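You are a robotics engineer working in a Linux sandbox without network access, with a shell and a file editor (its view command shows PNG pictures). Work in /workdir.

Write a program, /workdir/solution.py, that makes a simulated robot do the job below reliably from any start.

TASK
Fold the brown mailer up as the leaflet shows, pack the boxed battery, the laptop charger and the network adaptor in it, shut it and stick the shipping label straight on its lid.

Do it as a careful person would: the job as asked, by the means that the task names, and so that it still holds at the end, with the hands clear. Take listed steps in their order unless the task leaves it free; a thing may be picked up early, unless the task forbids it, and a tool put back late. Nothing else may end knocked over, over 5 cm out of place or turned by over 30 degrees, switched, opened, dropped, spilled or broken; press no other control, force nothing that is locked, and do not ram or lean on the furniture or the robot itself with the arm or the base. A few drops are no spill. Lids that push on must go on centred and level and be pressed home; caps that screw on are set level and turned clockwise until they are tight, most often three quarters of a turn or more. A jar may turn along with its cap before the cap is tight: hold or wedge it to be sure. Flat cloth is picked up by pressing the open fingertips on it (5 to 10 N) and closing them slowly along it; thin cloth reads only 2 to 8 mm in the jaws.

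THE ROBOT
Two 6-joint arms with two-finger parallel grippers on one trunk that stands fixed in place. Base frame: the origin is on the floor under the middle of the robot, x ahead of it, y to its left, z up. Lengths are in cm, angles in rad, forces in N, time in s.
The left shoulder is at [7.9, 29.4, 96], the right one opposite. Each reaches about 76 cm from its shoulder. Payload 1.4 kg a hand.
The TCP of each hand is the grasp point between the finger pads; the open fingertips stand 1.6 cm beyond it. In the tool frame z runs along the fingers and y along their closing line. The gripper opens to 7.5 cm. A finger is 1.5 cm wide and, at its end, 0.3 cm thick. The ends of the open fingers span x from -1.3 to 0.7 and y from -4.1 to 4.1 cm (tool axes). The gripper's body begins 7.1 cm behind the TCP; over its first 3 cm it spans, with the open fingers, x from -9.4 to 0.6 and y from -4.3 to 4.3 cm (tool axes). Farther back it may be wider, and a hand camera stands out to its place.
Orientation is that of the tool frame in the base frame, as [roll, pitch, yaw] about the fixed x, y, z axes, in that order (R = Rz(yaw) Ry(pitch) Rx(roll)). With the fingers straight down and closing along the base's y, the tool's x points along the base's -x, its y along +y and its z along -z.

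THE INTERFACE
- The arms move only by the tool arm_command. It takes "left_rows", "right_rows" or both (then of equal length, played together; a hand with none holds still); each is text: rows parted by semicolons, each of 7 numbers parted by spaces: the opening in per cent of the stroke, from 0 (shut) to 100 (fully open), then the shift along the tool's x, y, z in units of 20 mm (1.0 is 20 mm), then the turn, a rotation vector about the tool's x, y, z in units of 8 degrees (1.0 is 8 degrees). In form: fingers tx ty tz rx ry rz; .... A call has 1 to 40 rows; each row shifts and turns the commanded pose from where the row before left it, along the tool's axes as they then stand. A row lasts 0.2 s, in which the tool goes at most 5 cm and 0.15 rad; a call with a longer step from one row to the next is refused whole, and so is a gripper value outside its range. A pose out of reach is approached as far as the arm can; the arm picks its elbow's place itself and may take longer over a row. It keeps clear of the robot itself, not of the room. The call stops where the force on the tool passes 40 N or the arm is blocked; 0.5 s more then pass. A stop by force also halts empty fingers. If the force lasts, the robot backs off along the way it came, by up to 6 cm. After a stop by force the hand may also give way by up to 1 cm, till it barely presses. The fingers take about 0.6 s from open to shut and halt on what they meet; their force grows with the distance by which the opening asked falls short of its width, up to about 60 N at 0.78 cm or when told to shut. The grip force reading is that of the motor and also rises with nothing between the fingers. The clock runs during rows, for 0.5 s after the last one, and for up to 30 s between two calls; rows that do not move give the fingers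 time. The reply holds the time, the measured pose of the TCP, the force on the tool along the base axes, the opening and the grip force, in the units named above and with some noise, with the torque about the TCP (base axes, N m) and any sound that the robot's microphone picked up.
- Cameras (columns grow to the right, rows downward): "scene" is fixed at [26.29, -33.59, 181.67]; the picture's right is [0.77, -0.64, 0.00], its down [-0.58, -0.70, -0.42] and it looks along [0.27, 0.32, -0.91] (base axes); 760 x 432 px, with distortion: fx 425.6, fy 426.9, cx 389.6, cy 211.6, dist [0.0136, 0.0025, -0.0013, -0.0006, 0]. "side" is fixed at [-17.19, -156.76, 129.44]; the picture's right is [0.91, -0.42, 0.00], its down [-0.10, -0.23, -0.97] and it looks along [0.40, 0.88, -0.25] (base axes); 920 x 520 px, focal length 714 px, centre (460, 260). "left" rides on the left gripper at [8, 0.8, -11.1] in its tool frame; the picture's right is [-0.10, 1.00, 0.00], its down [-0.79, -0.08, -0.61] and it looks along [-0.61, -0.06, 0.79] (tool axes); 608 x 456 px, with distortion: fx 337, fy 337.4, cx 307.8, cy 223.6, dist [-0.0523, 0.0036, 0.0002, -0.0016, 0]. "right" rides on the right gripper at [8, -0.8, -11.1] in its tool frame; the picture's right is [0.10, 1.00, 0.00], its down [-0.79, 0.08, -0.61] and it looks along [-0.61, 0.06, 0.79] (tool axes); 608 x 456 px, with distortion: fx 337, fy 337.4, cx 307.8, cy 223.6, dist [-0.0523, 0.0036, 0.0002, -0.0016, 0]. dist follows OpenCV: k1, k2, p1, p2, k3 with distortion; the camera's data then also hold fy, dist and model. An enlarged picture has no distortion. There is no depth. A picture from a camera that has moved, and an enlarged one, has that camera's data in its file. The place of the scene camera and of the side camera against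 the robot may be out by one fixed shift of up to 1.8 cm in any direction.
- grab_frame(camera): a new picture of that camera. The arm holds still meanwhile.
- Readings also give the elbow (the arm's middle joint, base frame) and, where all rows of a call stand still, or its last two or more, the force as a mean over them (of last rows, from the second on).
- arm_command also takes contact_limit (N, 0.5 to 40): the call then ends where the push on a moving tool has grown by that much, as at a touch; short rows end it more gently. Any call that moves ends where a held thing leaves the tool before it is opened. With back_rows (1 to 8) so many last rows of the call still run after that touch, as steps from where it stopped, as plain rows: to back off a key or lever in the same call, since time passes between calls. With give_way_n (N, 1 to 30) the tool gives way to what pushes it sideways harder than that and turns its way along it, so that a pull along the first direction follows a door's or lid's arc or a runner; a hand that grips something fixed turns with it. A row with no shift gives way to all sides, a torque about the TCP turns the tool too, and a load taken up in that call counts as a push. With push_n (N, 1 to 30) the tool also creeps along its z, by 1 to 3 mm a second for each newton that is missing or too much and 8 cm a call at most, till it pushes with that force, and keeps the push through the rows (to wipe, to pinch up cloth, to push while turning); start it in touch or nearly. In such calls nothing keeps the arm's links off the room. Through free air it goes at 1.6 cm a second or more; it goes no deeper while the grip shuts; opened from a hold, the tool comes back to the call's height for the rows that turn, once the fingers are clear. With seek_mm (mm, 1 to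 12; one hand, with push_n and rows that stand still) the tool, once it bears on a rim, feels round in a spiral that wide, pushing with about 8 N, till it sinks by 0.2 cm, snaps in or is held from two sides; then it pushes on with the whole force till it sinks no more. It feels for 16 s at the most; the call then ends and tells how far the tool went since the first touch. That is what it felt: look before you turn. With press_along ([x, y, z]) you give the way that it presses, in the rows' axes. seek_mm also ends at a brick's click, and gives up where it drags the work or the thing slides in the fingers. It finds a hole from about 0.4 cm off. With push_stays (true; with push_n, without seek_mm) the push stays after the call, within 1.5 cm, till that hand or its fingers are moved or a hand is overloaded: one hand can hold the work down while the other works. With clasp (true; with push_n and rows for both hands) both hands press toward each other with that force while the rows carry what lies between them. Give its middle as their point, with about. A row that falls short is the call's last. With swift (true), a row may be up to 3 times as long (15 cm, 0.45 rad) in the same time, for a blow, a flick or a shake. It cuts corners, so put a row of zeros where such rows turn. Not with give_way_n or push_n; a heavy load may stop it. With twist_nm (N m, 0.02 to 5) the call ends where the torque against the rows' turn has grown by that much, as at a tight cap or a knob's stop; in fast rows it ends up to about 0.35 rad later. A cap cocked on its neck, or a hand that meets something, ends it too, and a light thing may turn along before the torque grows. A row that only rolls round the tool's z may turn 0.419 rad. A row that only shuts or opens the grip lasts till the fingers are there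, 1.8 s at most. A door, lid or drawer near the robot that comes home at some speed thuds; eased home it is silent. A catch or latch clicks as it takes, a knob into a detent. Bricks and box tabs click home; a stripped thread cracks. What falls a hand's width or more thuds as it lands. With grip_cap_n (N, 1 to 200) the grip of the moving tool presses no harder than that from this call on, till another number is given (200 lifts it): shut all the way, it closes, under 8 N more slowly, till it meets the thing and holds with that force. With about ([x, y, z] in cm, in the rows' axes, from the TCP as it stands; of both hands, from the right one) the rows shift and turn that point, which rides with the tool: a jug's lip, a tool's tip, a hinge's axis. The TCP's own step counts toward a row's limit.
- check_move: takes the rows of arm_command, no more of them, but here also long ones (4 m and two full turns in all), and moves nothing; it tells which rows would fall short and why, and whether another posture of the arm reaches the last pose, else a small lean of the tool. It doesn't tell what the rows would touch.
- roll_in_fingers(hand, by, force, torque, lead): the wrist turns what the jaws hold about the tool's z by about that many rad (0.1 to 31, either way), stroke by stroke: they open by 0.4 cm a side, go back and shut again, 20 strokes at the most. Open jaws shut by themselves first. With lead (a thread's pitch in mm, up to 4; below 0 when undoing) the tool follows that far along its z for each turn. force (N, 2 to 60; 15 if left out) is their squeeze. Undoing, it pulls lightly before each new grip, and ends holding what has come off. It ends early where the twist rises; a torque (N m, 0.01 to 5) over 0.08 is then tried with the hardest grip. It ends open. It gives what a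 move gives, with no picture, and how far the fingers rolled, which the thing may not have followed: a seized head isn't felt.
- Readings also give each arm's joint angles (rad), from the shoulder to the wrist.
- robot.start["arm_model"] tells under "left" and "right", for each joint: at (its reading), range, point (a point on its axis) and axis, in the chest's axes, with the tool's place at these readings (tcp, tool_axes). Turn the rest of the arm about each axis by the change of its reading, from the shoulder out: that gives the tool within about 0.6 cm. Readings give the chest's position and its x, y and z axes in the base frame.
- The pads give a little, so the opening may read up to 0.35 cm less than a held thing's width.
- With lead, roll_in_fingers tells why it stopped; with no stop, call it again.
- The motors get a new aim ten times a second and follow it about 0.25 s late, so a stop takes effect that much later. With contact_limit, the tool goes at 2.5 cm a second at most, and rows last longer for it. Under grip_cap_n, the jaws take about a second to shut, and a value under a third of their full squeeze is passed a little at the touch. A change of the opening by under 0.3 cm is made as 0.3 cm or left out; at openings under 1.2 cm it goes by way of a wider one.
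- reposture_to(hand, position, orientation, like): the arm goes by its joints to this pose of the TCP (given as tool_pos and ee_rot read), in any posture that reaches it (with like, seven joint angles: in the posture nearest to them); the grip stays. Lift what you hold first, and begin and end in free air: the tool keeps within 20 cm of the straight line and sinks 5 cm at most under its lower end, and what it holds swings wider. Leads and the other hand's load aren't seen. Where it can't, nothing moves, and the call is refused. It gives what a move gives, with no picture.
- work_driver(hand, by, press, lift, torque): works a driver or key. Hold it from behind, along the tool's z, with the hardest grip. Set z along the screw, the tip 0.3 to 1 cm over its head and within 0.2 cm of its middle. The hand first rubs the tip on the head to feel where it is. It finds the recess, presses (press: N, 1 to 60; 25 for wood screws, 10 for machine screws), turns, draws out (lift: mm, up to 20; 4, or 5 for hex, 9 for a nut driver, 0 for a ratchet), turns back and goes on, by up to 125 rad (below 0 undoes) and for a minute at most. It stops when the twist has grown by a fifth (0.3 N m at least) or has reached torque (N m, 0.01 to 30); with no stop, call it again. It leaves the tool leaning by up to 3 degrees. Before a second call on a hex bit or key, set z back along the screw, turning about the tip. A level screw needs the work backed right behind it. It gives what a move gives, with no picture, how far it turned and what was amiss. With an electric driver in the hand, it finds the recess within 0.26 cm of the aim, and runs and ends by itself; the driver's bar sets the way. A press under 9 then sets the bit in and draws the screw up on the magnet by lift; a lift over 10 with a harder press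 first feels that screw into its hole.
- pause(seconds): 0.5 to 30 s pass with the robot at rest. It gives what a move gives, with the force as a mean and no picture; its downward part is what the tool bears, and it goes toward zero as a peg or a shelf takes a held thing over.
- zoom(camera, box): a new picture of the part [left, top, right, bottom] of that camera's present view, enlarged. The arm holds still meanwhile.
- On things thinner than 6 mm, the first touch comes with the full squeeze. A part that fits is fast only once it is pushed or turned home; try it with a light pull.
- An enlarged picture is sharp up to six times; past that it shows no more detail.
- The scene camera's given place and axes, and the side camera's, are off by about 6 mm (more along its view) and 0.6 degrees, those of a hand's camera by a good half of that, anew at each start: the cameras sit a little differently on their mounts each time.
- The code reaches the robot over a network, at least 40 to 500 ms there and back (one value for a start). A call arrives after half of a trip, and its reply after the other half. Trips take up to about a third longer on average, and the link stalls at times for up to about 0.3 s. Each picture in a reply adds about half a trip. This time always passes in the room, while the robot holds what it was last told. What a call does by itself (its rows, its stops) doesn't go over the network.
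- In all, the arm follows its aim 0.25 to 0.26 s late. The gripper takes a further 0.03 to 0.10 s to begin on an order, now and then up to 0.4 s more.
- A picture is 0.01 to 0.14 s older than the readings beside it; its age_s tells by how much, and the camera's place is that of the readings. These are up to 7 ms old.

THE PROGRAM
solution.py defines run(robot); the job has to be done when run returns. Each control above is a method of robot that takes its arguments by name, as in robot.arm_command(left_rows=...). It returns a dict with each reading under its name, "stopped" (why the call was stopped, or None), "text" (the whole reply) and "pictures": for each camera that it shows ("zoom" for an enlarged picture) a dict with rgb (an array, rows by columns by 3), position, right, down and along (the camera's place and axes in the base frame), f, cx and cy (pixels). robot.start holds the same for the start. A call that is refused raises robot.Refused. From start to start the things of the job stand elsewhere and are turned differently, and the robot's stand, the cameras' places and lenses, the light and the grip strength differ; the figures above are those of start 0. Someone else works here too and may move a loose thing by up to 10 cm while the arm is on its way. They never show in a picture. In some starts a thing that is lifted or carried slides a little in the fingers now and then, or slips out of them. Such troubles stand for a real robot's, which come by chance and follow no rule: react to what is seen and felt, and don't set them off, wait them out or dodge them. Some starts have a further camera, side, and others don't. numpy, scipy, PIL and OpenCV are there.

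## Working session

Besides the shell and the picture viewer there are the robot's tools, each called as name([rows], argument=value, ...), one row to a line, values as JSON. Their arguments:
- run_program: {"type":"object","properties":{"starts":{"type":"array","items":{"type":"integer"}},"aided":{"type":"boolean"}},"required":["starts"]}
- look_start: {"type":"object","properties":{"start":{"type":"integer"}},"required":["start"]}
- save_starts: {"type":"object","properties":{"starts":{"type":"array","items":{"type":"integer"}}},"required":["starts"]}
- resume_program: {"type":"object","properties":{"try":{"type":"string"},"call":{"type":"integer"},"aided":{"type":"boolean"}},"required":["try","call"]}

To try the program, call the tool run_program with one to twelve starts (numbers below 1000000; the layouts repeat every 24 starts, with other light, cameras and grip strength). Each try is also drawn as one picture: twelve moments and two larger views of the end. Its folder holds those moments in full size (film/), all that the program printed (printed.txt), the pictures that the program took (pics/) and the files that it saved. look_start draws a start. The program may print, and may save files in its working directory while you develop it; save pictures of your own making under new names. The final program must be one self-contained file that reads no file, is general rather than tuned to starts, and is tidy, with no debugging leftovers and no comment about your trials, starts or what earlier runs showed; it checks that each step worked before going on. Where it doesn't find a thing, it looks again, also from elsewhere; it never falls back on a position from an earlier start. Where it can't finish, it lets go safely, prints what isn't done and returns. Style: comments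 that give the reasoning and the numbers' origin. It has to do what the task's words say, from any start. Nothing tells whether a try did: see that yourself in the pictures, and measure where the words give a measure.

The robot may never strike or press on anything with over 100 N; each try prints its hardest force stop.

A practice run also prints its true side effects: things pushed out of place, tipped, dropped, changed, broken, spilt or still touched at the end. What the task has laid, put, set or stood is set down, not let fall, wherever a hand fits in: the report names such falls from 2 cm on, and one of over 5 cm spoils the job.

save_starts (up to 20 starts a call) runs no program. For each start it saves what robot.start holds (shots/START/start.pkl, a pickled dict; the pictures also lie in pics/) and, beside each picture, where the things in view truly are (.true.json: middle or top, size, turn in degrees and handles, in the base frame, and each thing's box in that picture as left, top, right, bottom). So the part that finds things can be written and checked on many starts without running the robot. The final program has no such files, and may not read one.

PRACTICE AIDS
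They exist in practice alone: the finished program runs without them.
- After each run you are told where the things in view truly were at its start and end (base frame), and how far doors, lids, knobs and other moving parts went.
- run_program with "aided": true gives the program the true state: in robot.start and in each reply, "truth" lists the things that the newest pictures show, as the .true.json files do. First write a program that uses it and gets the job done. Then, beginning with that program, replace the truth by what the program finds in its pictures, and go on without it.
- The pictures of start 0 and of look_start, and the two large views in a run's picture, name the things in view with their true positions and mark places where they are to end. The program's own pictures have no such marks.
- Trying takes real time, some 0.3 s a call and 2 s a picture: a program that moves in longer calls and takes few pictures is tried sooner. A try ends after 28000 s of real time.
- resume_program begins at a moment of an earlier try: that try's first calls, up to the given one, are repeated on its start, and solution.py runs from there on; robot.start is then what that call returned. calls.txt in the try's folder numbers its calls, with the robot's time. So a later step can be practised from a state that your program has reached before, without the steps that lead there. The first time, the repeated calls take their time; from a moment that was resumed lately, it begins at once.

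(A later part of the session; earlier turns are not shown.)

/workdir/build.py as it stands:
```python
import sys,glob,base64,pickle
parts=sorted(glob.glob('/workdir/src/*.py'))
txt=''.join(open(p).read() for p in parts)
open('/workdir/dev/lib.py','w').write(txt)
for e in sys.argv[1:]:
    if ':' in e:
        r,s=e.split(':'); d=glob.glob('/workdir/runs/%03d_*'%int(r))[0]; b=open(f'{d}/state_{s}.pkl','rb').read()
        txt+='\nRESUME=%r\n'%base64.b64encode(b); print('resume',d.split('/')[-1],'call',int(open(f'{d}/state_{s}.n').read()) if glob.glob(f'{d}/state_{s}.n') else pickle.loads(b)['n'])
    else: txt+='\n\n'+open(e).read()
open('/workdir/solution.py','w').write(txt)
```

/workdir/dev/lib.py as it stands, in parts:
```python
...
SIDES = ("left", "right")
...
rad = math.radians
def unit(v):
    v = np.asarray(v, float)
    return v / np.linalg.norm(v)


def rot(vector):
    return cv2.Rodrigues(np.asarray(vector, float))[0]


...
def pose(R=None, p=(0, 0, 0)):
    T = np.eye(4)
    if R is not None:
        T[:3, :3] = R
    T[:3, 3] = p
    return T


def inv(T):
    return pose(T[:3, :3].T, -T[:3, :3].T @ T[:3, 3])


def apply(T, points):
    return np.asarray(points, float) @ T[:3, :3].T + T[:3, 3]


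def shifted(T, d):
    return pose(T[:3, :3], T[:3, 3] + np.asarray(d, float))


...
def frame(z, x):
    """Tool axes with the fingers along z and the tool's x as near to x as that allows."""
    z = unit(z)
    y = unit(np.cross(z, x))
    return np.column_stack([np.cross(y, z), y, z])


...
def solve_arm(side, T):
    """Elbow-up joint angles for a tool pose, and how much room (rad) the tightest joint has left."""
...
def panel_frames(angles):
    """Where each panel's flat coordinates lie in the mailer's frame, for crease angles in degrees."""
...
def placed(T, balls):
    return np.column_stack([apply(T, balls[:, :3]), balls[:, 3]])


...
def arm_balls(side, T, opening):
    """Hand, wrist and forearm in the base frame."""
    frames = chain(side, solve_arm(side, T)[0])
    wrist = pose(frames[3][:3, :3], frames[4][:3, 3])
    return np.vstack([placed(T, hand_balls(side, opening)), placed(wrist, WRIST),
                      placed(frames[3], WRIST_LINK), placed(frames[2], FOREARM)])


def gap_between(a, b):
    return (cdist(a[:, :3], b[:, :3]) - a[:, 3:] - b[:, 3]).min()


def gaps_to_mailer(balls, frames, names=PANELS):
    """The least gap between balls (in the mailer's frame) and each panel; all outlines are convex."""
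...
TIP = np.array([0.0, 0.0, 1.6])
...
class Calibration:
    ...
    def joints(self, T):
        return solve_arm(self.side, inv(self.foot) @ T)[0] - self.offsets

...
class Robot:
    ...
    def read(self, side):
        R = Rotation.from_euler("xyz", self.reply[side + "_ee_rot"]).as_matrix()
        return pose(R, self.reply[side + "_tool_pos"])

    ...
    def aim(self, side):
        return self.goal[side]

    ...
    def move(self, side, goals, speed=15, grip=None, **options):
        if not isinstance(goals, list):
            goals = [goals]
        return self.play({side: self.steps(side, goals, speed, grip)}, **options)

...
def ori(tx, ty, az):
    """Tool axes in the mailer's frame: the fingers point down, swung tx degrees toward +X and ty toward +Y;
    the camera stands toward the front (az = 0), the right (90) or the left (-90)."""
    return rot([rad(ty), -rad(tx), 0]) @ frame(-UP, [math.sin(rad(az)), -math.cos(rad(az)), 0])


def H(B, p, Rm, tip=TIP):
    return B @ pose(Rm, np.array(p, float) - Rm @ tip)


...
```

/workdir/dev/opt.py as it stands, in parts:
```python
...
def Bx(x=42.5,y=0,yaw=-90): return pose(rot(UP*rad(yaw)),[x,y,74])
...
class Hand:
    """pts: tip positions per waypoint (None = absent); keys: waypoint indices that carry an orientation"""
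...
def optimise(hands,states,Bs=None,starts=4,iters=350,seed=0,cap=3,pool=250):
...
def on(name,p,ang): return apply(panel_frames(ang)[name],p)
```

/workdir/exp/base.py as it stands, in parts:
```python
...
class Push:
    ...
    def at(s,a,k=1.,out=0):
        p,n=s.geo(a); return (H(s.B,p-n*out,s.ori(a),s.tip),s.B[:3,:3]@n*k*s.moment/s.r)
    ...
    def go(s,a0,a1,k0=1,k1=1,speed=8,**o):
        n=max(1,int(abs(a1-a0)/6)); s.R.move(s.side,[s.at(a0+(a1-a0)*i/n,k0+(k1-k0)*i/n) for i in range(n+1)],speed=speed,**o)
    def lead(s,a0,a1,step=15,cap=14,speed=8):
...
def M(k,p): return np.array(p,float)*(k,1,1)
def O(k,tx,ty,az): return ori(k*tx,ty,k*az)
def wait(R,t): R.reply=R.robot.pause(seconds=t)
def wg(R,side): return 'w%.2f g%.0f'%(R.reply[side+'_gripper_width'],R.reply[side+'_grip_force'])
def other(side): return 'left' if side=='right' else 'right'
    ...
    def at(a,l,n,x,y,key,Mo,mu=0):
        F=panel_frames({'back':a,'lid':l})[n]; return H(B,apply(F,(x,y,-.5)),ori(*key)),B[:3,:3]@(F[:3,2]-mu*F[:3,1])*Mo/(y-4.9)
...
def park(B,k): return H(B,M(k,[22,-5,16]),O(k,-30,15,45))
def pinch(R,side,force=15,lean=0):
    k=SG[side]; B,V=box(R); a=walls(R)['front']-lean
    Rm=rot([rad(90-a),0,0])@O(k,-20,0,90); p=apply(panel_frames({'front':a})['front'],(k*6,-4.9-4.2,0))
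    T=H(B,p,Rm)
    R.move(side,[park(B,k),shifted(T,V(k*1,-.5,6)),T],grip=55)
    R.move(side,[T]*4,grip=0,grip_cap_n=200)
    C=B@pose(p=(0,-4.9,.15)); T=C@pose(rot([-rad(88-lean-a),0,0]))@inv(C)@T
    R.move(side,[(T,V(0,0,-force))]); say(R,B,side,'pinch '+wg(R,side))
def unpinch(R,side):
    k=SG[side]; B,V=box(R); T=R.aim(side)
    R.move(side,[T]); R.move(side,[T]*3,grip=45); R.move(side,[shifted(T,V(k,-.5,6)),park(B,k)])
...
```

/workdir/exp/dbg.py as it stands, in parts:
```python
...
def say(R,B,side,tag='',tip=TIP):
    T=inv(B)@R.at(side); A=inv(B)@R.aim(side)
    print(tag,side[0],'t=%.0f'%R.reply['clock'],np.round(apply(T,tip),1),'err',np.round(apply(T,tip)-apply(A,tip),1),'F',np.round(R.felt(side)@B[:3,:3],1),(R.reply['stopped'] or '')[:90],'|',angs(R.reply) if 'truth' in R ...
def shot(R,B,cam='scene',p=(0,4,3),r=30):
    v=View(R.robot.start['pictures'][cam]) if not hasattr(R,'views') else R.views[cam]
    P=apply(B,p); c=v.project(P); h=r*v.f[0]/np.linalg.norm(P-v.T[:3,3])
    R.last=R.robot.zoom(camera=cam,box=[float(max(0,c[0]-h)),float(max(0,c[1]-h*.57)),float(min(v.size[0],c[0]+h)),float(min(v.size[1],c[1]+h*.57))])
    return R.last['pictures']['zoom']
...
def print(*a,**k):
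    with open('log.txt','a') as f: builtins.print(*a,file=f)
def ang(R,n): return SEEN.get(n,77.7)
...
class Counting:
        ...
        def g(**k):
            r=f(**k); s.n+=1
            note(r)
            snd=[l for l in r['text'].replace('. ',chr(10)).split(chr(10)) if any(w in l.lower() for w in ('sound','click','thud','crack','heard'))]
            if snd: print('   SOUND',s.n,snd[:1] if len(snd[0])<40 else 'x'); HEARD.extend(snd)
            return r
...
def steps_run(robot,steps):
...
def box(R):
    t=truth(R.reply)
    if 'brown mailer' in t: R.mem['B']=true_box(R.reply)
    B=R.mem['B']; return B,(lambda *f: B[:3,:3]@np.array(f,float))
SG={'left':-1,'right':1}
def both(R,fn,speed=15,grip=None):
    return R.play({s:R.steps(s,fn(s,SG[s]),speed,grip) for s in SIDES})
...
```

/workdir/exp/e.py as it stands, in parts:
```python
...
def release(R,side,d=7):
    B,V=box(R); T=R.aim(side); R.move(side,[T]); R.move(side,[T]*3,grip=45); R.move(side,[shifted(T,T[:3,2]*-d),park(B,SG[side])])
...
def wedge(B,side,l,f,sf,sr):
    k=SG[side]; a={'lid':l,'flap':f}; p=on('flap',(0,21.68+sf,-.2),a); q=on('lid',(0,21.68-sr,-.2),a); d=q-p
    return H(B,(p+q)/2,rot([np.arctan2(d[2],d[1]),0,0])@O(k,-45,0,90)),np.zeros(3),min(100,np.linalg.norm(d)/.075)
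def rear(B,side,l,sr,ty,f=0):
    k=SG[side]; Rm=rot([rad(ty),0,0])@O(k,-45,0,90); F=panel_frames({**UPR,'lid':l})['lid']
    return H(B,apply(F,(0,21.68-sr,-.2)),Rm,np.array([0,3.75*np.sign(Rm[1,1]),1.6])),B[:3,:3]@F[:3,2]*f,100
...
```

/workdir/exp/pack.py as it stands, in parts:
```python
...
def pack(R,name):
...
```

resume_program(try="054_start4", call=160, aided=true)

```text
start 4: the program ran to its end; ended at 504 s after 58 calls; force stops 0; side effects: none; picture: runs/063_start4/film.png
truly, at the start (base frame, cm): brown mailer middle [45.3, 2.2, 74.1], turned -81.0 degrees; boxed battery middle [56.8, 41.1, 74.8], turned -91.0 degrees; brown mailer inside top [45.7, 2.2, 74.3], turned -81.0 degrees; laptop charger middle [33.1, 35.3, 75.1], turned 85.0 degrees; network adaptor middle [58.2, -16.3, 74.8], turned 33.0 degrees; shipping label middle [58.4, -30.0, 81.5], turned -102.0 degrees; brown mailer left front ear middle [35.1, 12.9, 74.1], turned to -0.0 degrees (shut 90.0, open 0.0); brown mailer left inner wall middle [42.0, 23.8, 74.1], turned to 0.0 degrees (shut 90.0, open 0.0); brown mailer left wall top middle [42.6, 19.9, 74.1], turned to 0.0 degrees (shut 90.0, open 0.0); brown mailer left outer wall middle [43.2, 16.0, 74.1], turned to -0.0 degrees (shut 90.0, open 0.0); brown mailer left back ear middle [51.7, 15.4, 74.1], turned to 0.0 degrees (shut 90.0, open 0.0); brown mailer front wall middle [36.8, 0.9, 74.1], turned to -0.0 degrees (shut 90.0, open 0.0); brown mailer left lid wing middle [60.1, 16.4, 74.1], turned to 0.0 degrees (shut 90.0, open 0.0); brown mailer back wall middle [53.7, 3.4, 74.1], turned to -0.0 degrees (shut 90.0, open 0.0); brown mailer right inner wall middle [48.5, -19.5, 74.1], turned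 to 0.0 degrees (shut 90.0, open 0.0); brown mailer right front ear middle [38.8, -11.1, 74.1], turned to -0.0 degrees (shut 90.0, open 0.0)
truly, at the end (base frame, cm): brown mailer middle [42.0, 1.0, 74.1], turned -92.0 degrees; boxed battery middle [42.2, 0.6, 75.1], turned 88.0 degrees; brown mailer inside top [42.4, 1.0, 74.3], turned -92.0 degrees; laptop charger middle [42.6, 3.4, 77.1], turned -93.0 degrees; network adaptor middle [42.7, -4.3, 76.8], turned -1.0 degrees; shipping label middle [58.4, -30.0, 81.5], turned -102.0 degrees; brown mailer left wall top middle [42.4, 11.0, 81.5], turned to 87.3 degrees (shut 90.0, open 0.0); brown mailer left lid wing middle [49.1, 12.6, 85.8], turned to 0.0 degrees (shut 90.0, open 0.0); brown mailer right wall top middle [41.6, -9.0, 81.4], turned to 93.9 degrees (shut 90.0, open 0.0); brown mailer right lid wing middle [48.2, -11.1, 85.8], turned to -0.3 degrees (shut 90.0, open 0.0); brown mailer left front ear middle [39.6, 11.1, 77.7], turned to 89.4 degrees (shut 90.0, open 0.0); brown mailer right front ear middle [38.8, -8.9, 77.7], turned to 89.4 degrees (shut 90.0, open 0.0); brown mailer left outer wall middle [42.4, 11.3, 77.8], turned to 89.6 degrees (shut 90.0, open 0.0); brown mailer right outer wall middle [41.6, -9.4, 77.8], turned to 89.6 degrees (shut 90.0, open 0.0); brown mailer left inner wall middle [42.4, 10.6, 77.9], turned to 92.1 degrees (shut 90.0, open 0.0); brown mailer right inner wall middle [41.7, -8.7, 77.8], turned to 85.5 degrees (shut 90.0, open 0.0)
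truly, parts that move: brown mailer left front ear turns from 90 (shut) to 0 (open) degrees: -0 at the start, -0 to 89.4 on the way, 89.4 at the end; brown mailer left inner wall turns from 90 (shut) to 0 (open) degrees: 0 at the start, 0 to 92.1 on the way, 92.1 at the end; brown mailer left wall top turns from 90 (shut) to 0 (open) degrees: 0 at the start, 0 to 87.4 on the way, 87.3 at the end; brown mailer left outer wall turns from 90 (shut) to 0 (open) degrees: -0 at the start, -0 to 89.6 on the way, 89.6 at the end; brown mailer left back ear turns from 90 (shut) to 0 (open) degrees: 0 at the start, 0 to 89.4 on the way, 89.4 at the end; brown mailer front wall turns from 90 (shut) to 0 (open) degrees: -0 at the start, -0 to 89.1 on the way, 89.1 at the end; brown mailer left lid wing turns from 90 (shut) to 0 (open) degrees: 0 at the start, 0 to 0 on the way, 0 at the end; brown mailer back wall turns from 90 (shut) to 0 (open) degrees: -0 at the start, -0 to 89.4 on the way, 88.9 at the end
```

```bash
cd /workdir; dev/log 200
```

```text
== bend
pinch w0.21 g50 l t=392 [-6.2 -5.2 4.3] err [-0.2 -0.2 -0.] F [0.4 0.2 -15.4] | 41.9 1.0 74.2 -92.0 0 | bw=89
-30 r t=398 [7.1 8.3 14.1] err [0.1 -0.4 -0.5] F [-1.1 4.2 -2.2] | 41.9 1.0 74.1 -92.0 0 | bw~84 l=-17
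-48 r t=403 [7.1 10.3 12.7] err [0.1 -0.4 -0.4] F [-1.7 4.8 -3.9] | 41.9 1.0 74.1 -92.0 0 | bw~84 l=-38
off r t=408 [22. -5. 16.] err [-0. -0. -0.] F [-0.2 0.1 0.1] | 41.9 1.0 74.2 -92.0 0 | bw=89 l=-20
== pack1
 boxed battery [56.8, 41.1, 74.8] -91.0 0 in box [-40.6 13.4 0.8]
 (0.23, np.float64(0.2832487357403758), 0, 20, 180, 'lid', (np.float64(-0.1), np.float64(12.1)))
!! tight left 0.01 [0.1 1.13 0.5 1.47 -0.35 -1.45]
grip w5.61 g20 l t=425 [-40.6 13.4 1.] err [-0.1 -0. 0.3] F [0.2 0.1 -0.8] | 42.0 1.0 74.1 -92.0 0 | bw~89 l=-19
lift w5.61 g20 l t=427 [-40.5 13. 3.7] err [0.1 -0.4 -1.] F [0.4 -0. 2.5] | 42.0 1.0 74.1 -92.0 0 | bw~89 l=-19
[1.9 -0.1 -1.7] [-0.58 -0.01 -2.25]
over w5.61 g20 l t=437 [-0.2 -0.9 8.3] err [-0.2 -0.7 -0.7] F [-0.1 0.4 1.9] | 42.0 1.0 74.1 -92.0 0 | bw=89 l=-19
down 2.0 l t=439 [-0. 0.2 3.8] err [-0.1 -0.5 -0.4] F [0.1 0.4 0.9] | 42.0 1.0 74.1 -92.0 0 | bw=89 l=-19
down 0.7 l t=440 [-0. 0.3 2.6] err [-0.1 -0.4 -0.2] F [0.3 0.4 0.3] | 42.0 0.9 74.3 -92.0 2 | bw=89 l=-19
down 0.0 l t=441 [-0. 0.3 2.3] err [-0.1 -0.4 0.2] F [0.4 0.5 -1.] | 42.0 0.9 74.3 -92.0 2 | bw=88 l=-19
 boxed battery [42.3, 0.6, 76.5] 88.0 1 in box [0.3 0.3 2.5]
open w5.97 g0 l t=442 [-0. 0.3 2.2] err [-0.2 -0.4 0.1] F [0.4 0.4 -0.7] | 42.0 0.9 74.3 -92.0 2 | bw=87 l=-19
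 boxed battery [42.2, 0.6, 75.1] 88.0 0 in box [0.4 0.2 1.1]
end l t=447 [-22.1 -4.8 16.] err [-0.1 0.2 -0.] F [0.4 -0.2 0.3] | 42.0 1.0 74.1 -92.0 0 | bw~89 l~-19
== pack2
 laptop charger [33.1, 35.3, 75.1] 85.0 0 in box [-34. -10.1 1.1]
 (0.25, np.float64(0.48459606107604203), 180, 10, 180, 'flap', (np.float64(0.8), np.float64(11.8)))
grip w4.38 g19 l t=458 [-34.1 -10.3 0.7] err [-0.2 -0.2 -0.] F [0.5 0.4 -0.2] | 42.0 1.0 74.1 -92.0 0 | bw~89 l~-19
lift w4.38 g19 l t=459 [-34.2 -10.3 4.2] err [-0.2 -0.2 -0.5] F [0.4 -0.2 4.4] | 42.0 1.0 74.1 -92.0 0 | bw~89 l~-19
[-0.4 -1.7 -7.2] [0. -0.22 -1.19]
over w4.38 g19 l t=469 [-2.8 -0.8 8.3] err [-0.2 -0.8 -0.7] F [-0.1 0.2 2.3] | 42.0 1.0 74.1 -92.0 0 | bw=89 l=-19
down 2.0 l t=471 [-2.5 0.3 4.9] err [-0.1 -0.7 -0.6] F [-0.1 0.3 1.8] | 42.0 1.0 74.1 -92.0 0 | bw=89 l=-19
down 0.7 l t=472 [-2.4 0.5 3.8] err [0. -0.4 -0.3] F [-0.1 0.1 1.1] | 42.0 1.0 74.1 -92.0 0 | bw=89 l=-19
down 0.0 l t=472 [-2.5 0.5 3.1] err [-0.1 -0.5 -0.3] F [-0. 0.2 1.1] | 42.0 1.0 74.1 -92.0 0 | bw=89 l=-19
 laptop charger [42.6, 3.4, 77.7] -93.0 1 in box [-2.4 0.5 3.7]
open w4.80 g0 l t=474 [-2.4 0.5 3.2] err [-0. -0.4 -0.2] F [-0.1 0.1 0.8] | 42.0 1.0 74.1 -92.0 0 | bw=89 l=-19
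 laptop charger [42.6, 3.4, 77.1] -93.0 0 in box [-2.4 0.5 3.1]
end l t=478 [-22.1 -4.9 15.7] err [-0.1 0.1 -0.3] F [0.2 -0.3 1.5] | 42.0 1.0 74.1 -92.0 0 | bw~89 l~-19
== pack3
 network adaptor [58.2, -16.3, 74.8] 33.0 0 in box [16.7 16.8 0.8]
 (0.25, np.float64(0.6196076375480191), 180, 20, 270, 'lid', (np.float64(0.1), np.float64(5.2)))
grip w2.55 g18 r t=487 [16.9 16.7 0.5] err [0.1 -0.1 -0.2] F [-0.1 -0.1 0.6] | 42.0 1.0 74.1 -92.0 0 | bw~89 l~-19
lift w2.55 g18 r t=488 [16.9 16.4 3.8] err [0.2 -0.4 -0.9] F [0.1 -0.4 2.4] | 42.0 1.0 74.1 -92.0 0 | bw~89 l~-19
[1.9 0.4 -2.4] [0.06 -0.01 0.25]
over w2.55 g19 r t=493 [5.4 -0.6 8.6] err [0.1 -0.6 -0.4] F [0.2 0.3 1.2] | 42.0 1.0 74.1 -92.0 0 | bw=89 l=-19
down 2.0 r t=495 [5.1 0.5 5.1] err [-0.1 -0.3 -0.1] F [0.1 0.4 -0.] | 42.0 1.0 74.1 -92.0 0 | bw=89 l=-19
down 0.7 r t=496 [5.2 0.7 3.9] err [0. -0.1 0.] F [-0.1 0.3 -0.3] | 42.0 1.0 74.1 -92.0 0 | bw=89 l=-19
down 0.0 r t=497 [5.3 0.5 3.3] err [0.1 -0.3 0.1] F [-0.3 0.5 -0.9] | 42.0 1.0 74.1 -92.0 0 | bw=89 l=-19
 network adaptor [42.7, -4.2, 77.9] -2.0 0 in box [5.2 0.9 3.9]
open w2.94 g0 r t=499 [5.2 0.6 3.3] err [0. -0.2 0.1] F [-0.2 0.5 -0.8] | 42.0 1.0 74.1 -92.0 0 | bw=89 l=-19
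 network adaptor [42.7, -4.3, 76.8] -1.0 0 in box [5.3 0.9 2.8]
end r t=503 [22. -5. 15.7] err [0. 0. -0.3] F [0.2 -0.5 1.7] | 42.0 1.0 74.1 -92.0 0 | bw~89 l~-19
```

```bash
cd /workdir; cat > /tmp/p3.py <<'E'
from opt import *
UPR={'front':89,'back':89,**{s+' '+n:90 for s in SIDES for n in ('outer','top','inner','front ear','back ear')}}
L=20
st=[{**UPR,'lid':L,'flap':f} for f in (-12,20,55,90,115,138)]
pts=[on('flap',(4,27.2,-.6),a) for a in st]
pp=on('lid',(-7.8,16.25,0),st[0]); Rl=rot([rad(L),0,0])
optimise([Hand('right',pts,keys=(0,5),skip=(),zone=1.5),Hand('left',[pp]*6,init=[52,-1,90],lo=(51,-2,89),hi=(53,0,91),skip=('lid','left wing','flap'),turn=[Rl]*6)],st,[Bx(40),Bx(43.5)],starts=2,iters=200,pool=100)
def guide(side,l,w,az,tilt,ty):
    k=-1 if side=='left' else 1; a={**UPR,'lid':l,'flap':76,'left wing':w,'right wing':w}
    p=on(side+' wing',(k*(9.22+4.6),17.9,-.2),a); q=on('lid',(k*6.8,20.0,-.3),a); y=unit(q-p)
    z0=ori(-k*tilt,ty,0)[:,2]; z=unit(z0-y*(z0@y)); x=np.cross(y,z); x*=np.sign(x[2])*az
    return pose(frame(z,x),(p+q)/2-z*1.6),np.linalg.norm(q-p)/.075,a
for az in (1,-1):
 for tilt in (45,60,75):
  for ty in (0,20):
    o=''
    for l,w in ((0,68),(0,96),(20,96),(38,96)):
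        T,op,a=guide('right',l,w,az,tilt,ty); B=Bx(42.5); b=arm_balls('right',B@T,op); g=gaps_to_mailer(placed(inv(B),b),panel_frames(a)); T2=guide('left',l,w,az,tilt,ty)[0]
        o+=' | r%.2f op%.0f w%.1f l%.1f f%.1f top%.1f h%.0f'%(solve_arm('right',B@T)[1],op,g['right wing'],g['lid'],g['flap'],g['right top'],gap_between(b,arm_balls('left',B@T2,op)))
    print(az,tilt,ty,o)
E
dev/py /tmp/p3.py
```

```text
0.6  r [[-1, 12, 155], [-10, 5, 143]] l [[51, -2, 89]] r:flap@0=0.8 r:room@0=0.9 r:lid@5=2.7 r:right wing@5=3.7
0.3  r [[-1, 56, -8], [11, 49, -6]] l [[53, -2, 89]] r:flap@1=0.4 r:lid@5=3.6 r:right wing@5=4.0 l:back@0=4.2
1 45 0  | r0.29 op88 w-0.2 l-0.2 f0.2 top5.4 h13 | r0.77 op77 w-0.2 l-0.1 f0.0 top5.2 h13 | r0.67 op77 w-0.1 l-0.1 f0.2 top3.3 h13 | r0.55 op77 w-0.1 l-0.1 f0.5 top1.3 h13
1 45 20  | r0.52 op88 w-0.2 l-0.2 f-0.1 top5.5 h13 | r0.74 op77 w-0.2 l-0.2 f-0.0 top5.3 h13 | r0.78 op77 w-0.2 l-0.1 f0.0 top3.4 h13 | r0.75 op77 w-0.2 l-0.1 f0.1 top1.4 h13
1 60 0  | r-0.01 op88 w-0.2 l-0.2 f0.5 top5.3 h13 | r0.56 op77 w-0.1 l-0.1 f0.3 top4.9 h13 | r0.51 op77 w-0.1 l-0.1 f0.5 top3.2 h13 | r0.44 op77 w0.0 l-0.1 f0.6 top1.2 h13
1 60 20  | r0.29 op88 w-0.2 l-0.2 f0.2 top5.4 h13 | r0.67 op77 w-0.2 l-0.1 f0.2 top5.2 h13 | r0.68 op77 w-0.1 l-0.1 f0.2 top3.4 h13 | r0.65 op77 w-0.1 l-0.1 f0.3 top1.3 h13
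1 75 0  | r-0.51 op88 w-0.1 l-0.1 f0.7 top5.2 h13 | r0.22 op77 w0.0 l-0.1 f0.6 top4.3 h13 | r0.37 op77 w0.0 l-0.1 f0.7 top2.8 h13 | r0.36 op77 w0.1 l-0.0 f0.8 top1.1 h13
1 75 20  | r-0.17 op88 w-0.2 l-0.2 f0.5 top5.3 h13 | r0.40 op77 w-0.0 l-0.1 f0.5 top4.6 h13 | r0.49 op77 w-0.0 l-0.1 f0.5 top3.2 h13 | r0.52 op77 w-0.0 l-0.1 f0.5 top1.3 h13
-1 45 0  | r-0.05 op88 w-0.2 l-0.2 f-0.2 top5.4 h10 | r0.36 op77 w-0.2 l-0.2 f-0.2 top5.2 h11 | r0.27 op77 w-0.1 l-0.2 f-0.2 top3.3 h13 | r0.08 op77 w-0.0 l-0.2 f-0.2 top1.3 h13
-1 45 20  | r0.12 op88 w-0.2 l-0.2 f-0.3 top5.5 h6 | r0.45 op77 w-0.2 l-0.3 f-0.2 top5.3 h8 | r0.41 op77 w-0.2 l-0.3 f-0.2 top3.4 h10 | r0.30 op77 w-0.2 l-0.2 f-0.2 top1.3 h12
-1 60 0  | r-0.24 op88 w-0.2 l-0.2 f-0.2 top5.3 h13 | r0.18 op77 w-0.1 l-0.2 f-0.2 top5.1 h13 | r0.09 op77 w-0.0 l-0.2 f-0.2 top3.3 h13 | r-0.08 op77 w0.0 l-0.2 f-0.1 top1.3 h13
-1 60 20  | r-0.05 op88 w-0.2 l-0.2 f-0.2 top5.4 h10 | r0.29 op77 w-0.1 l-0.2 f-0.2 top5.2 h13 | r0.28 op77 w-0.1 l-0.2 f-0.2 top3.3 h13 | r0.19 op77 w-0.1 l-0.2 f-0.2 top1.3 h13
-1 75 0  | r-0.53 op88 w-0.1 l-0.2 f-0.0 top5.2 h13 | r-0.17 op77 w0.0 l-0.2 f-0.1 top5.1 h13 | r-0.21 op77 w0.0 l-0.2 f-0.0 top3.2 h13 | r-0.32 op77 w0.1 l-0.1 f0.0 top1.3 h13
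-1 75 20  | r-0.32 op88 w-0.2 l-0.2 f-0.2 top5.3 h13 | r-0.00 op77 w-0.0 l-0.2 f-0.1 top5.1 h13 | r0.07 op77 w-0.0 l-0.2 f-0.1 top3.3 h13 | r0.05 op77 w-0.0 l-0.2 f-0.1 top1.3 h13
```

```bash
cd /workdir; cat > exp/t.py <<'E'
def hinge(B,l): C=B@pose(p=(0,5.03,7.45)); return C@pose(rot([rad(l),0,0]))@inv(C)@B
def lidgrip(side,B,l): return H(hinge(B,l),(SG[side]*7.8,5.05,11.5),O(SG[side],-52,-1,-90)@rot([0,0,0]))
def lidpinch(R,side):
    k=SG[side]; B,V=box(R); l=ang(R,'lid'); T=H(hinge(B,l),(k*7.8,5.05,11.5),O(k,-50,-1,-90))
    R.move(side,[park(B,k),shifted(T,T[:3,2]*-11),T],grip=45)
    R.move(side,[T]*4,grip=0,grip_cap_n=200); R.mem['lean']=l; say(R,B,side,'lid '+wg(R,side)); R.mem['B0']=B
def leanlid(R,side,l):
    B,V=box(R); R.move(side,[(lidgrip(side,R.mem['B0'],a),V(0,0,-8)) for a in np.linspace(R.mem['lean'],l,5)[1:]],speed=6); R.mem['lean']=l; say(R,B,side,'lean')
def flap(R,side,apex=135,L=20):
    k=SG[side]; B,V=box(R); P=Push(R,side,B,'flap','flap',(k*4,27.2,-.6),{0:(0,36,-k*12),90:(k*8,46,-k*15)},22,rest={**UPR,'lid':L}); T=P.at(-15,0)[0]
    R.move(side,[shifted(T,V(k*6,-8,5)),shifted(T,V(0,0,4)),T],grip=0)
    P.lead(-15,apex); wait(R,3); say(R,B,side,apex)
    P.go(apex,60,1,0,10); R.move(side,[shifted(R.aim(side),V(k*3,-3,2)),park(B,k)]); say(R,B,side,'off')
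def wing(R,side,apex=125):
    k=SG[side]; B,V=box(R); name=side+' wing'; l=ang(R,'lid')
    P=Push(R,side,B,name,name,(k*14.2,16.6,-.6),{0:(-k*68,35,-k*30)},11,rest={**UPR,'lid':l}); T=P.at(-20,0)[0]
    R.move(side,[H(B,M(k,(24,0,15)),P.ori(0)),shifted(T,V(k*4,0,0)),T],grip=0)
    P.go(-20,20,0,.5,6); P.go(20,90,.5,1,8); P.go(90,apex,1,1.5,8); wait(R,2); say(R,B,side,apex)
    P.go(apex,55,1,0,10); R.move(side,[shifted(R.aim(side),V(k*5,0,0)),park(B,k)]); say(R,B,side,'off')
def wing1(R): lidpinch(R,'left'); leanlid(R,'left',20); flap(R,'right'); leanlid(R,'left',0); wing(R,'right')
def wing2(R): pinch(R,'right',lean=1); release(R,'left',11); wing(R,'left'); unpinch(R,'right')
def guide(B,side,l,w,f=0,gap=0):
    k=SG[side]; a={**UPR,'lid':l,side+' wing':w}; F=panel_frames(a)
    p=on(side+' wing',(k*(9.22+4.6),17.9,-.2),a); q=on('lid',(k*6.8,20.0,-.3-gap),a); y=unit(q-p)
    z0=O(k,-60,20,0)[:,2]; z=unit(z0-y*(z0@y)); x=np.cross(y,z); x*=np.sign(x[2])
    return B@pose(frame(z,x),(p+q)/2-z*1.6),B[:3,:3]@(F[side+' wing'][:3,2]*2.3*f+F['lid'][:3,2]*np.interp(l,(0,30),(0,1))),min(100,np.linalg.norm(q-p)/.075)
def guidein(R):
    B,V=box(R); l=ang(R,'lid')
    def near(s):
        T,_,g=guide(B,s,l,60,0,1); return [(shifted(T,T[:3,2]*-7),np.zeros(3),g),(T,np.zeros(3),g)]
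    both(R,lambda s,k:near(s),10); say(R,B,'left','near')
    both(R,lambda s,k:[guide(B,s,l,75,.3,.6),guide(B,s,l,98,1,.3)],4); say(R,B,'left',98)
    for a in (12,24,36):
        both(R,lambda s,k:[guide(B,s,a,98,1)],4); say(R,B,'left',a); say(R,B,'right',a)
    shot(R,B,'scene',(0,0,8),20)
def tuck(R,side):
    k=SG[side]; o=other(side); B,V=box(R); T=R.aim(side)
    R.move(side,[T],grip=100); R.move(side,[shifted(T,T[:3,2]*-7)]); say(R,B,side,'out')
    T=rear(B,side,30,3.2,-15)[0]
    R.move(side,[shifted(T,V(k*9,0,6)),shifted(T,V(k*3,0,4)),T],grip=100); say(R,B,side,'on')
    for a in ((36,90,4.9,3.6),(36,105,4.9,4),(38,118,4.8,4.2)):
        T,_,g=wedge(B,side,*a); R.move(side,[(T,V(0,-1,-1.5),g)],speed=4); say(R,B,side,str(a)+wg(R,side))
    T=R.aim(o); R.move(o,[T],grip=100); R.move(o,[shifted(T,T[:3,2]*-7),park(B,-k)]); say(R,B,side,'alone')
    for a in ((48,119,4.6,4.4),(58,117,3.8,4.2)):
        T,_,g=wedge(B,side,*a); R.move(side,[(T,V(0,-1,-1.5),g)],speed=4); say(R,B,side,str(a)+wg(R,side))
    R.move(side,[rear(B,side,66,3.5,25,2),rear(B,side,78,3,25,3)],speed=4); say(R,B,side,78)
    R.move(side,[rear(B,side,90,2.5,25,8)],speed=4); wait(R,3); say(R,B,side,90)
    R.move(side,[rear(B,side,90,2.5,25,0),shifted(rear(B,side,90,2.5,25,0)[0],V(0,0,8)),park(B,k)],speed=8); say(R,B,side,'off')
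def tuck1(R): tuck(R,'right'); B,V=box(R); shot(R,B,'scene',(0,0,8),20); wait(R,10); say(R,B,'right','end')
def run(robot): SHOW[:]=['lid','flap']; steps_run(robot,[pack3,wing1,wing2,guidein,tuck1])
E
cat > dev/b <<'E'
#!/bin/bash
cd /workdir; python3 build.py exp/dbg.py exp/cal4.py exp/base.py exp/e.py exp/pack.py $EXTRA "$@" && python3 dev/dry.py 4 ${POSE:-42.1 1.4 -89} 2>&1 | grep -v trunk | grep "!!\|Error\|, in [a-z]" | uniq -c | tail -12
E
EXTRA=exp/t.py POSE="42 1 -92" dev/b 63:pack3
```

```text
resume 063_start4 call 218
      1 !! tight left -0.47 [ 0.07  1.37  0.24  2.01  0.79 -1.3 ]
      1 !! tight left -2.18 [-0.08  1.34  0.24  2.09  0.59 -0.73]
      1 !! tight right -1.67 [ 0.1   1.33  0.24  2.05 -0.63  0.82]
      1 !! tight left -1.0 [-0.15  1.42  0.24  1.97  0.66 -0.83]
      1 !! tight right -0.57 [ 0.17  1.41  0.24  1.91 -0.7   0.93]
```

resume_program(try="063_start4", call=218, aided=true)

```text
start 4: the program ran to its end; ended at 662 s after 65 calls; force stops 0; side effects: none; picture: runs/064_start4/film.png
truly, at the start (base frame, cm): brown mailer middle [45.3, 2.2, 74.1], turned -81.0 degrees; boxed battery middle [56.8, 41.1, 74.8], turned -91.0 degrees; brown mailer inside top [45.7, 2.2, 74.3], turned -81.0 degrees; laptop charger middle [33.1, 35.3, 75.1], turned 85.0 degrees; network adaptor middle [58.2, -16.3, 74.8], turned 33.0 degrees; shipping label middle [58.4, -30.0, 81.5], turned -102.0 degrees; brown mailer left front ear middle [35.1, 12.9, 74.1], turned to -0.0 degrees (shut 90.0, open 0.0); brown mailer left inner wall middle [42.0, 23.8, 74.1], turned to 0.0 degrees (shut 90.0, open 0.0); brown mailer left wall top middle [42.6, 19.9, 74.1], turned to 0.0 degrees (shut 90.0, open 0.0); brown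 mailer left outer wall middle [43.2, 16.0, 74.1], turned to -0.0 degrees (shut 90.0, open 0.0); brown mailer left back ear middle [51.7, 15.4, 74.1], turned to 0.0 degrees (shut 90.0, open 0.0); brown mailer front wall middle [36.8, 0.9, 74.1], turned to -0.0 degrees (shut 90.0, open 0.0); brown mailer left lid wing middle [60.1, 16.4, 74.1], turned to 0.0 degrees (shut 90.0, open 0.0); brown mailer back wall middle [53.7, 3.4, 74.1], turned to -0.0 degrees (shut 90.0, open 0.0); brown mailer right inner wall middle [48.5, -19.5, 74.1], turned to 0.0 degrees (shut 90.0, open 0.0); brown mailer right front ear middle [38.8, -11.1, 74.1], turned to -0.0 degrees (shut 90.0, open 0.0)
truly, at the end (base frame, cm): brown mailer middle [34.3, 4.5, 74.1], turned -93.0 degrees; boxed battery middle [33.7, 3.8, 75.1], turned 85.0 degrees; brown mailer inside top [34.7, 4.5, 74.3], turned -93.0 degrees; laptop charger middle [33.0, 6.3, 77.1], turned -96.0 degrees; network adaptor middle [32.8, -1.1, 76.8], turned -6.0 degrees; shipping label middle [58.4, -30.0, 81.5], turned -102.0 degrees; brown mailer left lid wing middle [37.2, 14.9, 86.0], turned to 60.5 degrees (shut 90.0, open 0.0); brown mailer left wall top middle [34.7, 14.5, 81.4], turned to 94.8 degrees (shut 90.0, open 0.0); brown mailer left front ear middle [32.0, 14.7, 77.7], turned to 89.4 degrees (shut 90.0, open 0.0); brown mailer right lid wing middle [38.5, -7.5, 86.1], turned to 0.4 degrees (shut 90.0, open 0.0); brown mailer left outer wall middle [34.8, 14.9, 77.8], turned to 89.6 degrees (shut 90.0, open 0.0); brown mailer left inner wall middle [34.7, 14.2, 77.8], turned to 84.7 degrees (shut 90.0, open 0.0); brown mailer left back ear middle [37.4, 14.4, 77.6], turned to 89.4 degrees (shut 90.0,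 open 0.0); brown mailer right wall top middle [33.8, -5.5, 81.4], turned to 93.0 degrees (shut 90.0, open 0.0); brown mailer right outer wall middle [33.8, -5.8, 77.8], turned to 89.6 degrees (shut 90.0, open 0.0); brown mailer right front ear middle [31.1, -5.3, 77.7], turned to 89.4 degrees (shut 90.0, open 0.0)
truly, parts that move: brown mailer left front ear turns from 90 (shut) to 0 (open) degrees: -0 at the start, -0 to 89.4 on the way, 89.4 at the end; brown mailer left inner wall turns from 90 (shut) to 0 (open) degrees: 0 at the start, 0 to 92.2 on the way, 84.7 at the end; brown mailer left wall top turns from 90 (shut) to 0 (open) degrees: 0 at the start, 0 to 95.2 on the way, 94.8 at the end; brown mailer left outer wall turns from 90 (shut) to 0 (open) degrees: -0 at the start, -0 to 89.7 on the way, 89.6 at the end; brown mailer left back ear turns from 90 (shut) to 0 (open) degrees: 0 at the start, 0 to 89.4 on the way, 89.4 at the end; brown mailer front wall turns from 90 (shut) to 0 (open) degrees: -0 at the start, -0 to 89.5 on the way, 89.5 at the end; brown mailer left lid wing turns from 90 (shut) to 0 (open) degrees: 0 at the start, 0 to 122.9 on the way, 60.5 at the end; brown mailer back wall turns from 90 (shut) to 0 (open) degrees: -0 at the start, -0 to 91.1 on the way, 88.8 at the end
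```

```bash
cd /workdir; dev/log 200
```

```text
== wing1
!! tight left -0.47 [0.07 1.37 0.24 2.01 0.79 -1.3]
lid w0.00 g40 l t=512 [-8. 6.2 11.1] err [-0.2 -0.1 -0.2] F [0.6 0.4 0.] | 40.7 0.3 74.1 -88.0 0 | l=-15
lean l t=515 [-9.9 4.9 6.6] err [-1.7 -0.7 -4.7] F [0.5 -0.7 0.4] | 40.0 0.4 74.1 -82.0 0 | llw=15 l=-10
 lead 0:1:1 15:0:1 30:1:2 45:0:1 60:0:2 75:0:1 90:0:1 105:0:0 120:0:0 135:0:1 [-0.1 -0.1 -4.5]
135 r t=536 [4.3 -1.2 11.5] err [0.3 -0.1 -0.2] F [-0.1 0.3 0.1] | 39.8 0.5 74.1 -80.0 0 | llw=11 l=-11
off r t=543 [22.1 -5.1 15.8] err [0.1 -0.1 -0.2] F [0. -0.1 0.7] | 39.8 0.5 74.1 -80.0 0 | llw=11 l=-12
lean l t=544 [-8.6 7.9 6.7] err [-1.9 -0.9 -4.8] F [1. 0.2 0.4] | 40.4 0.2 74.1 -84.0 0 | llw=4 l=-15
125 r t=558 [6.9 2.5 12.8] err [0. 0.6 -0.] F [-1.4 0.2 0.1] | 37.1 0.6 74.1 -99.0 0 | llw=5 l=-9 rlw=10
off r t=565 [21.9 -5.1 15.8] err [-0.1 -0.1 -0.2] F [0.6 -0.4 1.4] | 37.0 0.6 74.1 -100.0 0 | llw=8 l=-12
== wing2
pinch w0.24 g52 r t=572 [6.2 -5.3 4.2] err [0.2 -0.2 -0.2] F [0.1 0.1 -14.4] | 36.9 0.6 74.2 -100.0 1 | llw=7 l~-12
125 l t=595 [-7.1 2.4 12.7] err [-0.2 0.4 -0.2] F [3.1 1.4 0.8] | 36.9 0.6 74.2 -100.0 0 | llw=123 l~-14
off l t=602 [-22. -5. 15.9] err [-0. 0. -0.1] F [-0. 0.1 0.7] | 36.9 0.6 74.2 -100.0 0 | llw=68 l=-15
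== guidein
!! tight left -1.43 [-0.15 1.31 0.24 2.09 0.55 -0.65]
!! tight right -0.04 [0.06 0.84 1.06 1.57 -0.66 0.94]
near l t=613 [-9.1 13.1 10.1] err [0.1 7.4 -4.2] F [0.2 -1. 0.] | 36.9 0.6 74.1 -100.0 0 | llw=68 l=-15
!! tight left -0.44 [-0.21 1.4 0.24 1.98 0.62 -0.74]
98 l t=616 [-7.4 5.2 14.2] err [0.4 0.2 -0.3] F [0.1 -1.2 1.5] | 34.4 1.4 74.6 -88.0 5 | llw=68 l=-10
12 l t=618 [-7.1 2.3 14.4] err [0.7 0.7 0.7] F [-1. -2. -0.3] | 34.4 1.4 74.2 -88.0 0 | llw=68 l=10
12 r t=618 [7.6 1.4 13.6] err [-0.2 -0.3 -0.] F [-0.2 0.3 0.4] | 34.4 1.4 74.2 -88.0 0 | llw=68 l=10
24 l t=619 [-7.1 1.5 14.6] err [0.7 1.1 1.7] F [-0.2 -2.6 -2.6] | 34.4 1.4 74.2 -88.0 0 | llw=68 l=14
24 r t=619 [7.5 0.3 12.8] err [-0.3 -0.1 0.] F [0.7 -0.4 0.7] | 34.4 1.4 74.2 -88.0 0 | llw=68 l=14
36 l t=620 [-7.3 0.7 13.9] err [0.5 1.3 2.2] F [0.4 -2.9 -3.8] | 34.4 1.4 74.3 -88.0 2 | llw=68 l=19
36 r t=620 [7.4 -0. 12.6] err [-0.3 0.6 0.8] F [-1.1 -1.2 -1.2] | 34.4 1.4 74.3 -88.0 2 | llw=68 l=19
== tuck1
out r t=623 [13.5 -2.6 15.2] err [-0.1 0. -0.1] F [2.7 -0.9 1.6] | 34.0 1.6 74.2 -86.0 0 | llw=67 l=14
on r t=628 [1.8 -1.2 16.6] err [1.8 0.2 2.6] F [-14.1 0.5 -14.1] | 34.0 1.7 74.2 -85.0 0 | llw=67 l=16 tf=-3
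(36, 90, 4.9, 3.6)w6.30 g0 r t=630 [1.9 -1.4 15.4] err [1.9 -0. 2.9] F [-18.6 3.5 -21.4] | 34.0 1.9 74.2 -85.0 0 | llw=66 l=19 tf=10
(36, 105, 4.9, 4)w5.94 g0 r t=631 [2. -1.2 14.7] err [2. -0.4 2.9] F [-20.8 6.2 -24.2] | 34.0 1.9 74.2 -85.0 0 | llw=66 l=19 tf=18
(38, 118, 4.8, 4.2)w4.98 g0 r t=632 [1.6 0.4 14.1] err [1.6 0.8 2.8] F [-20.1 8. -23.3] | 34.1 2.4 74.4 -85.0 3 | llw=66 l=19 tf=36
alone r t=637 [-0.5 1.3 14.2] err [-0.5 1.8 2.9] F [-7.8 1.6 -11.5] | 35.0 4.9 74.2 -80.0 0 | llw=65 l=20 tf=34
(48, 119, 4.6, 4.4)w5.01 g1 r t=638 [-0.5 1.8 13.9] err [-0.5 2.6 3.6] F [-9.5 2.9 -13.2] | 35.0 4.9 74.2 -80.0 1 | llw=65 l=20 tf=43
(58, 117, 3.8, 4.2)w4.56 g3 r t=639 [-0.8 1.8 13.8] err [-0.8 3.2 4.1] F [-8.9 2.4 -12.7] | 35.1 5.2 74.2 -81.0 0 | llw=65 l=21 tf=46
78 r t=641 [-0.9 0.1 12.6] err [-0.9 4.8 5.1] F [-6.3 -1.9 -11.5] | 34.8 5.3 74.2 -83.0 0 | llw=63 l=22 tf=54
!! short ["right hand out of reach, approached as far as the arm can: row 3 (row 3: the arm would meet the robot's body; short by 0.8 cm and 0.017 rad)"]
90 r t=646 [-1. 0.1 12.1] err [-1. 5.4 5.9] F [-10. 1.5 -19.] | 34.7 5.4 74.2 -84.0 0 | llw=61 l=21 tf=56
off r t=651 [21.8 -5. 16.2] err [-0.2 0. 0.2] F [0.3 0. -0.5] | 34.3 4.5 74.1 -93.0 0 | llw=60 l~21 tf~56
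end r t=662 [25.2 -2.7 16.2] err [-0.2 0.1 0.2] F [0.2 0. -0.6] | 34.3 4.5 74.1 -93.0 0 | llw=60 l~21 tf~56
```

```bash
cd /workdir; cat > /tmp/p4.py <<'E'
from opt import *
UPR={'front':89,'back':89,**{s+' '+n:90 for s in SIDES for n in ('outer','top','inner','front ear','back ear')}}
def hinge(B,l): C=B@pose(p=(0,5.03,7.45)); return C@pose(rot([rad(l),0,0]))@inv(C)@B
for bx in (40,43):
 for az in (-90,90):
  for tilt in (30,45,60,75,90):
    o=''
    for l in (-25,-20,-10,0,20,35):
        B=Bx(bx); T=H(hinge(B,l),(7.8,5.05,12),ori(-tilt,-1,az)); b=arm_balls('right',T,0); g=gaps_to_mailer(placed(inv(B),b),panel_frames({**UPR,'lid':l}),['right top','right wing','flap'])
        o+=' | %.2f t%.1f f%.1f'%(solve_arm('right',T)[1],g['right top'],g['flap'])
    print(bx,az,tilt,o)
E
dev/py /tmp/p4.py
```

```text
40 -90 30  | 0.00 t4.3 f0.7 | 0.18 t4.3 f0.7 | 0.25 t4.2 f0.7 | 0.23 t4.3 f0.7 | 0.21 t4.0 f0.7 | 0.22 t3.5 f0.7
40 -90 45  | 0.23 t4.2 f1.6 | 0.31 t4.2 f1.6 | 0.29 t4.1 f1.6 | 0.28 t4.1 f1.6 | 0.27 t3.7 f1.6 | 0.29 t3.1 f1.6
40 -90 60  | 0.32 t3.2 f2.3 | 0.31 t3.2 f2.3 | 0.30 t3.3 f2.3 | 0.29 t3.3 f2.3 | 0.30 t3.0 f2.3 | 0.32 t2.5 f2.3
40 -90 75  | 0.20 t2.0 f3.2 | 0.20 t2.1 f3.2 | 0.19 t2.2 f3.2 | 0.19 t2.3 f3.2 | 0.23 t2.1 f3.2 | 0.27 t1.7 f3.2
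40 -90 90  | -0.58 t1.1 f4.3 | -0.68 t1.1 f4.3 | -0.87 t1.0 f4.3 | -1.07 t1.1 f4.3 | -0.70 t0.9 f4.3 | -0.41 t0.7 f4.3
40 90 30  | -0.44 t4.3 f-0.6 | -0.07 t4.3 f-0.6 | 0.36 t4.2 f-0.6 | 0.67 t4.3 f-0.6 | 0.97 t4.0 f-0.6 | 0.73 t3.5 f-0.6
40 90 45  | 0.02 t4.2 f-0.2 | 0.23 t4.2 f-0.2 | 0.56 t4.1 f-0.2 | 0.79 t4.2 f-0.2 | 0.91 t3.9 f-0.2 | 0.63 t3.4 f-0.2
40 90 60  | 0.31 t4.1 f0.2 | 0.45 t4.1 f0.2 | 0.48 t4.1 f0.2 | 0.52 t4.1 f0.2 | 0.61 t3.9 f0.2 | 0.61 t3.4 f0.2
40 90 75  | 0.20 t4.0 f1.3 | 0.21 t4.0 f1.3 | 0.23 t4.0 f1.3 | 0.26 t4.1 f1.3 | 0.31 t3.8 f1.3 | 0.35 t3.2 f1.3
40 90 90  | 0.05 t3.9 f1.9 | 0.05 t3.9 f1.9 | 0.05 t3.8 f1.9 | 0.05 t3.8 f1.9 | 0.06 t3.4 f1.9 | 0.01 t2.8 f1.9
43 -90 30  | -0.31 t4.3 f0.7 | -0.00 t4.3 f0.7 | 0.26 t4.2 f0.7 | 0.25 t4.3 f0.7 | 0.23 t4.0 f0.7 | 0.24 t3.5 f0.7
43 -90 45  | 0.06 t4.2 f1.6 | 0.24 t4.2 f1.6 | 0.30 t4.1 f1.6 | 0.29 t4.1 f1.6 | 0.29 t3.7 f1.6 | 0.31 t3.1 f1.6
43 -90 60  | 0.30 t3.2 f2.3 | 0.32 t3.2 f2.3 | 0.31 t3.3 f2.3 | 0.31 t3.3 f2.3 | 0.31 t3.0 f2.3 | 0.33 t2.5 f2.3
43 -90 75  | 0.20 t2.0 f3.2 | 0.21 t2.1 f3.2 | 0.21 t2.2 f3.2 | 0.22 t2.3 f3.2 | 0.25 t2.1 f3.2 | 0.28 t1.7 f3.2
43 -90 90  | -0.58 t1.1 f4.3 | -0.68 t1.1 f4.3 | -0.87 t1.0 f4.3 | -1.07 t1.1 f4.3 | -0.70 t0.9 f4.3 | -0.41 t0.7 f4.3
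43 90 30  | -1.14 t4.3 f-0.6 | -0.62 t4.3 f-0.6 | 0.21 t4.2 f-0.6 | 0.58 t4.3 f-0.6 | 0.94 t4.0 f-0.6 | 0.84 t3.5 f-0.6
43 90 45  | -0.47 t4.2 f-0.2 | -0.01 t4.2 f-0.2 | 0.44 t4.1 f-0.2 | 0.77 t4.2 f-0.2 | 0.88 t3.9 f-0.2 | 0.76 t3.4 f-0.2
43 90 60  | 0.10 t4.1 f0.2 | 0.31 t4.1 f0.2 | 0.48 t4.1 f0.2 | 0.52 t4.1 f0.2 | 0.60 t3.9 f0.2 | 0.66 t3.4 f0.2
43 90 75  | 0.20 t4.0 f1.3 | 0.21 t4.0 f1.3 | 0.23 t4.0 f1.3 | 0.25 t4.1 f1.3 | 0.30 t3.8 f1.3 | 0.34 t3.2 f1.3
43 90 90  | 0.04 t3.9 f1.9 | 0.04 t3.9 f1.9 | 0.04 t3.8 f1.9 | 0.05 t3.8 f1.9 | 0.06 t3.4 f1.9 | 0.06 t2.8 f1.9
```

```bash
cd /workdir; python3 - <<'E'
s=open('exp/t.py').read()
s=s.replace("(SG[side]*7.8,5.05,11.5),O(SG[side],-52,-1,-90)@rot([0,0,0]))","(SG[side]*7.8,5.05,12),O(SG[side],-63,-1,-90))")
s=s.replace("T=H(hinge(B,l),(k*7.8,5.05,11.5),O(k,-50,-1,-90))","T=lidgrip(side,B,l)")
s=s.replace("R.move(side,[park(B,k),shifted(T,T[:3,2]*-11),T],grip=45)","R.move(side,joints(side,R.aim(side),shifted(T,V(k*9.5,-.5,2)))+[T],grip=55)")
s=s.replace("lidpinch(R,'left'); leanlid(R,'left',20);","lidpinch(R,'left'); leanlid(R,'left',30); leanlid(R,'left',20);")
s=s.replace("release(R,'left',11)","unlid(R,'left')")
s=s.replace("def wing1","def unlid(R,side):\n    B,V=box(R); T=R.aim(side); R.move(side,[T]); R.move(side,[T]*3,grip=45); say(R,B,side,'let go'); T=shifted(T,V(SG[side]*9.5,-.5,2)); R.move(side,[T]+joints(side,T,park(B,SG[side])))\ndef wing1")
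s=s.replace("def wing2(R): ","def wing2(R): SEEN['lid']=0; ")
open('exp/t.py','w').write(s)
E
EXTRA=exp/t.py POSE="42 1 -92" dev/b 63:pack3
```

```text
resume 063_start4 call 218
      1 !! tight left -0.07 [ 0.14  1.16  1.01  1.61  1.01 -1.24]
      1 !! tight left -0.36 [-0.08  1.23  0.24  1.9   0.6  -0.71]
      1 !! tight right -0.05 [ 0.11  0.96  0.76  1.58 -0.62  0.83]
```

```bash
cd /workdir; python3 - <<'E'
s=open('exp/t.py').read()
s=s.replace("joints(side,R.aim(side),shifted(T,V(k*9.5,-.5,2)))+[T]","joints(side,R.aim(side),H(B,apply(inv(B)@T,TIP)+(k*9,0,1),O(k,-63,-1,-90)))+[T]")
s=s.replace("T,_,g=guide(B,s,l,60,0,1); return [(shifted(T,T[:3,2]*-7),np.zeros(3),g),(T,np.zeros(3),g)]","T,_,g=guide(B,s,l,80,0,.8); return [(shifted(T,V(SG[s]*d,0,d*.3)),np.zeros(3),g) for d in (8,1.5)]")
s=s.replace("guide(B,s,l,75,.3,.6)","guide(B,s,l,82,.5,.6)")
open('exp/t.py','w').write(s)
E
EXTRA=exp/t.py POSE="42 1 -92" dev/b 63:pack3
```

```text
resume 063_start4 call 218
      1 !! tight left 0.05 [ 0.04  0.94  1.02  1.48  0.74 -0.71]
```

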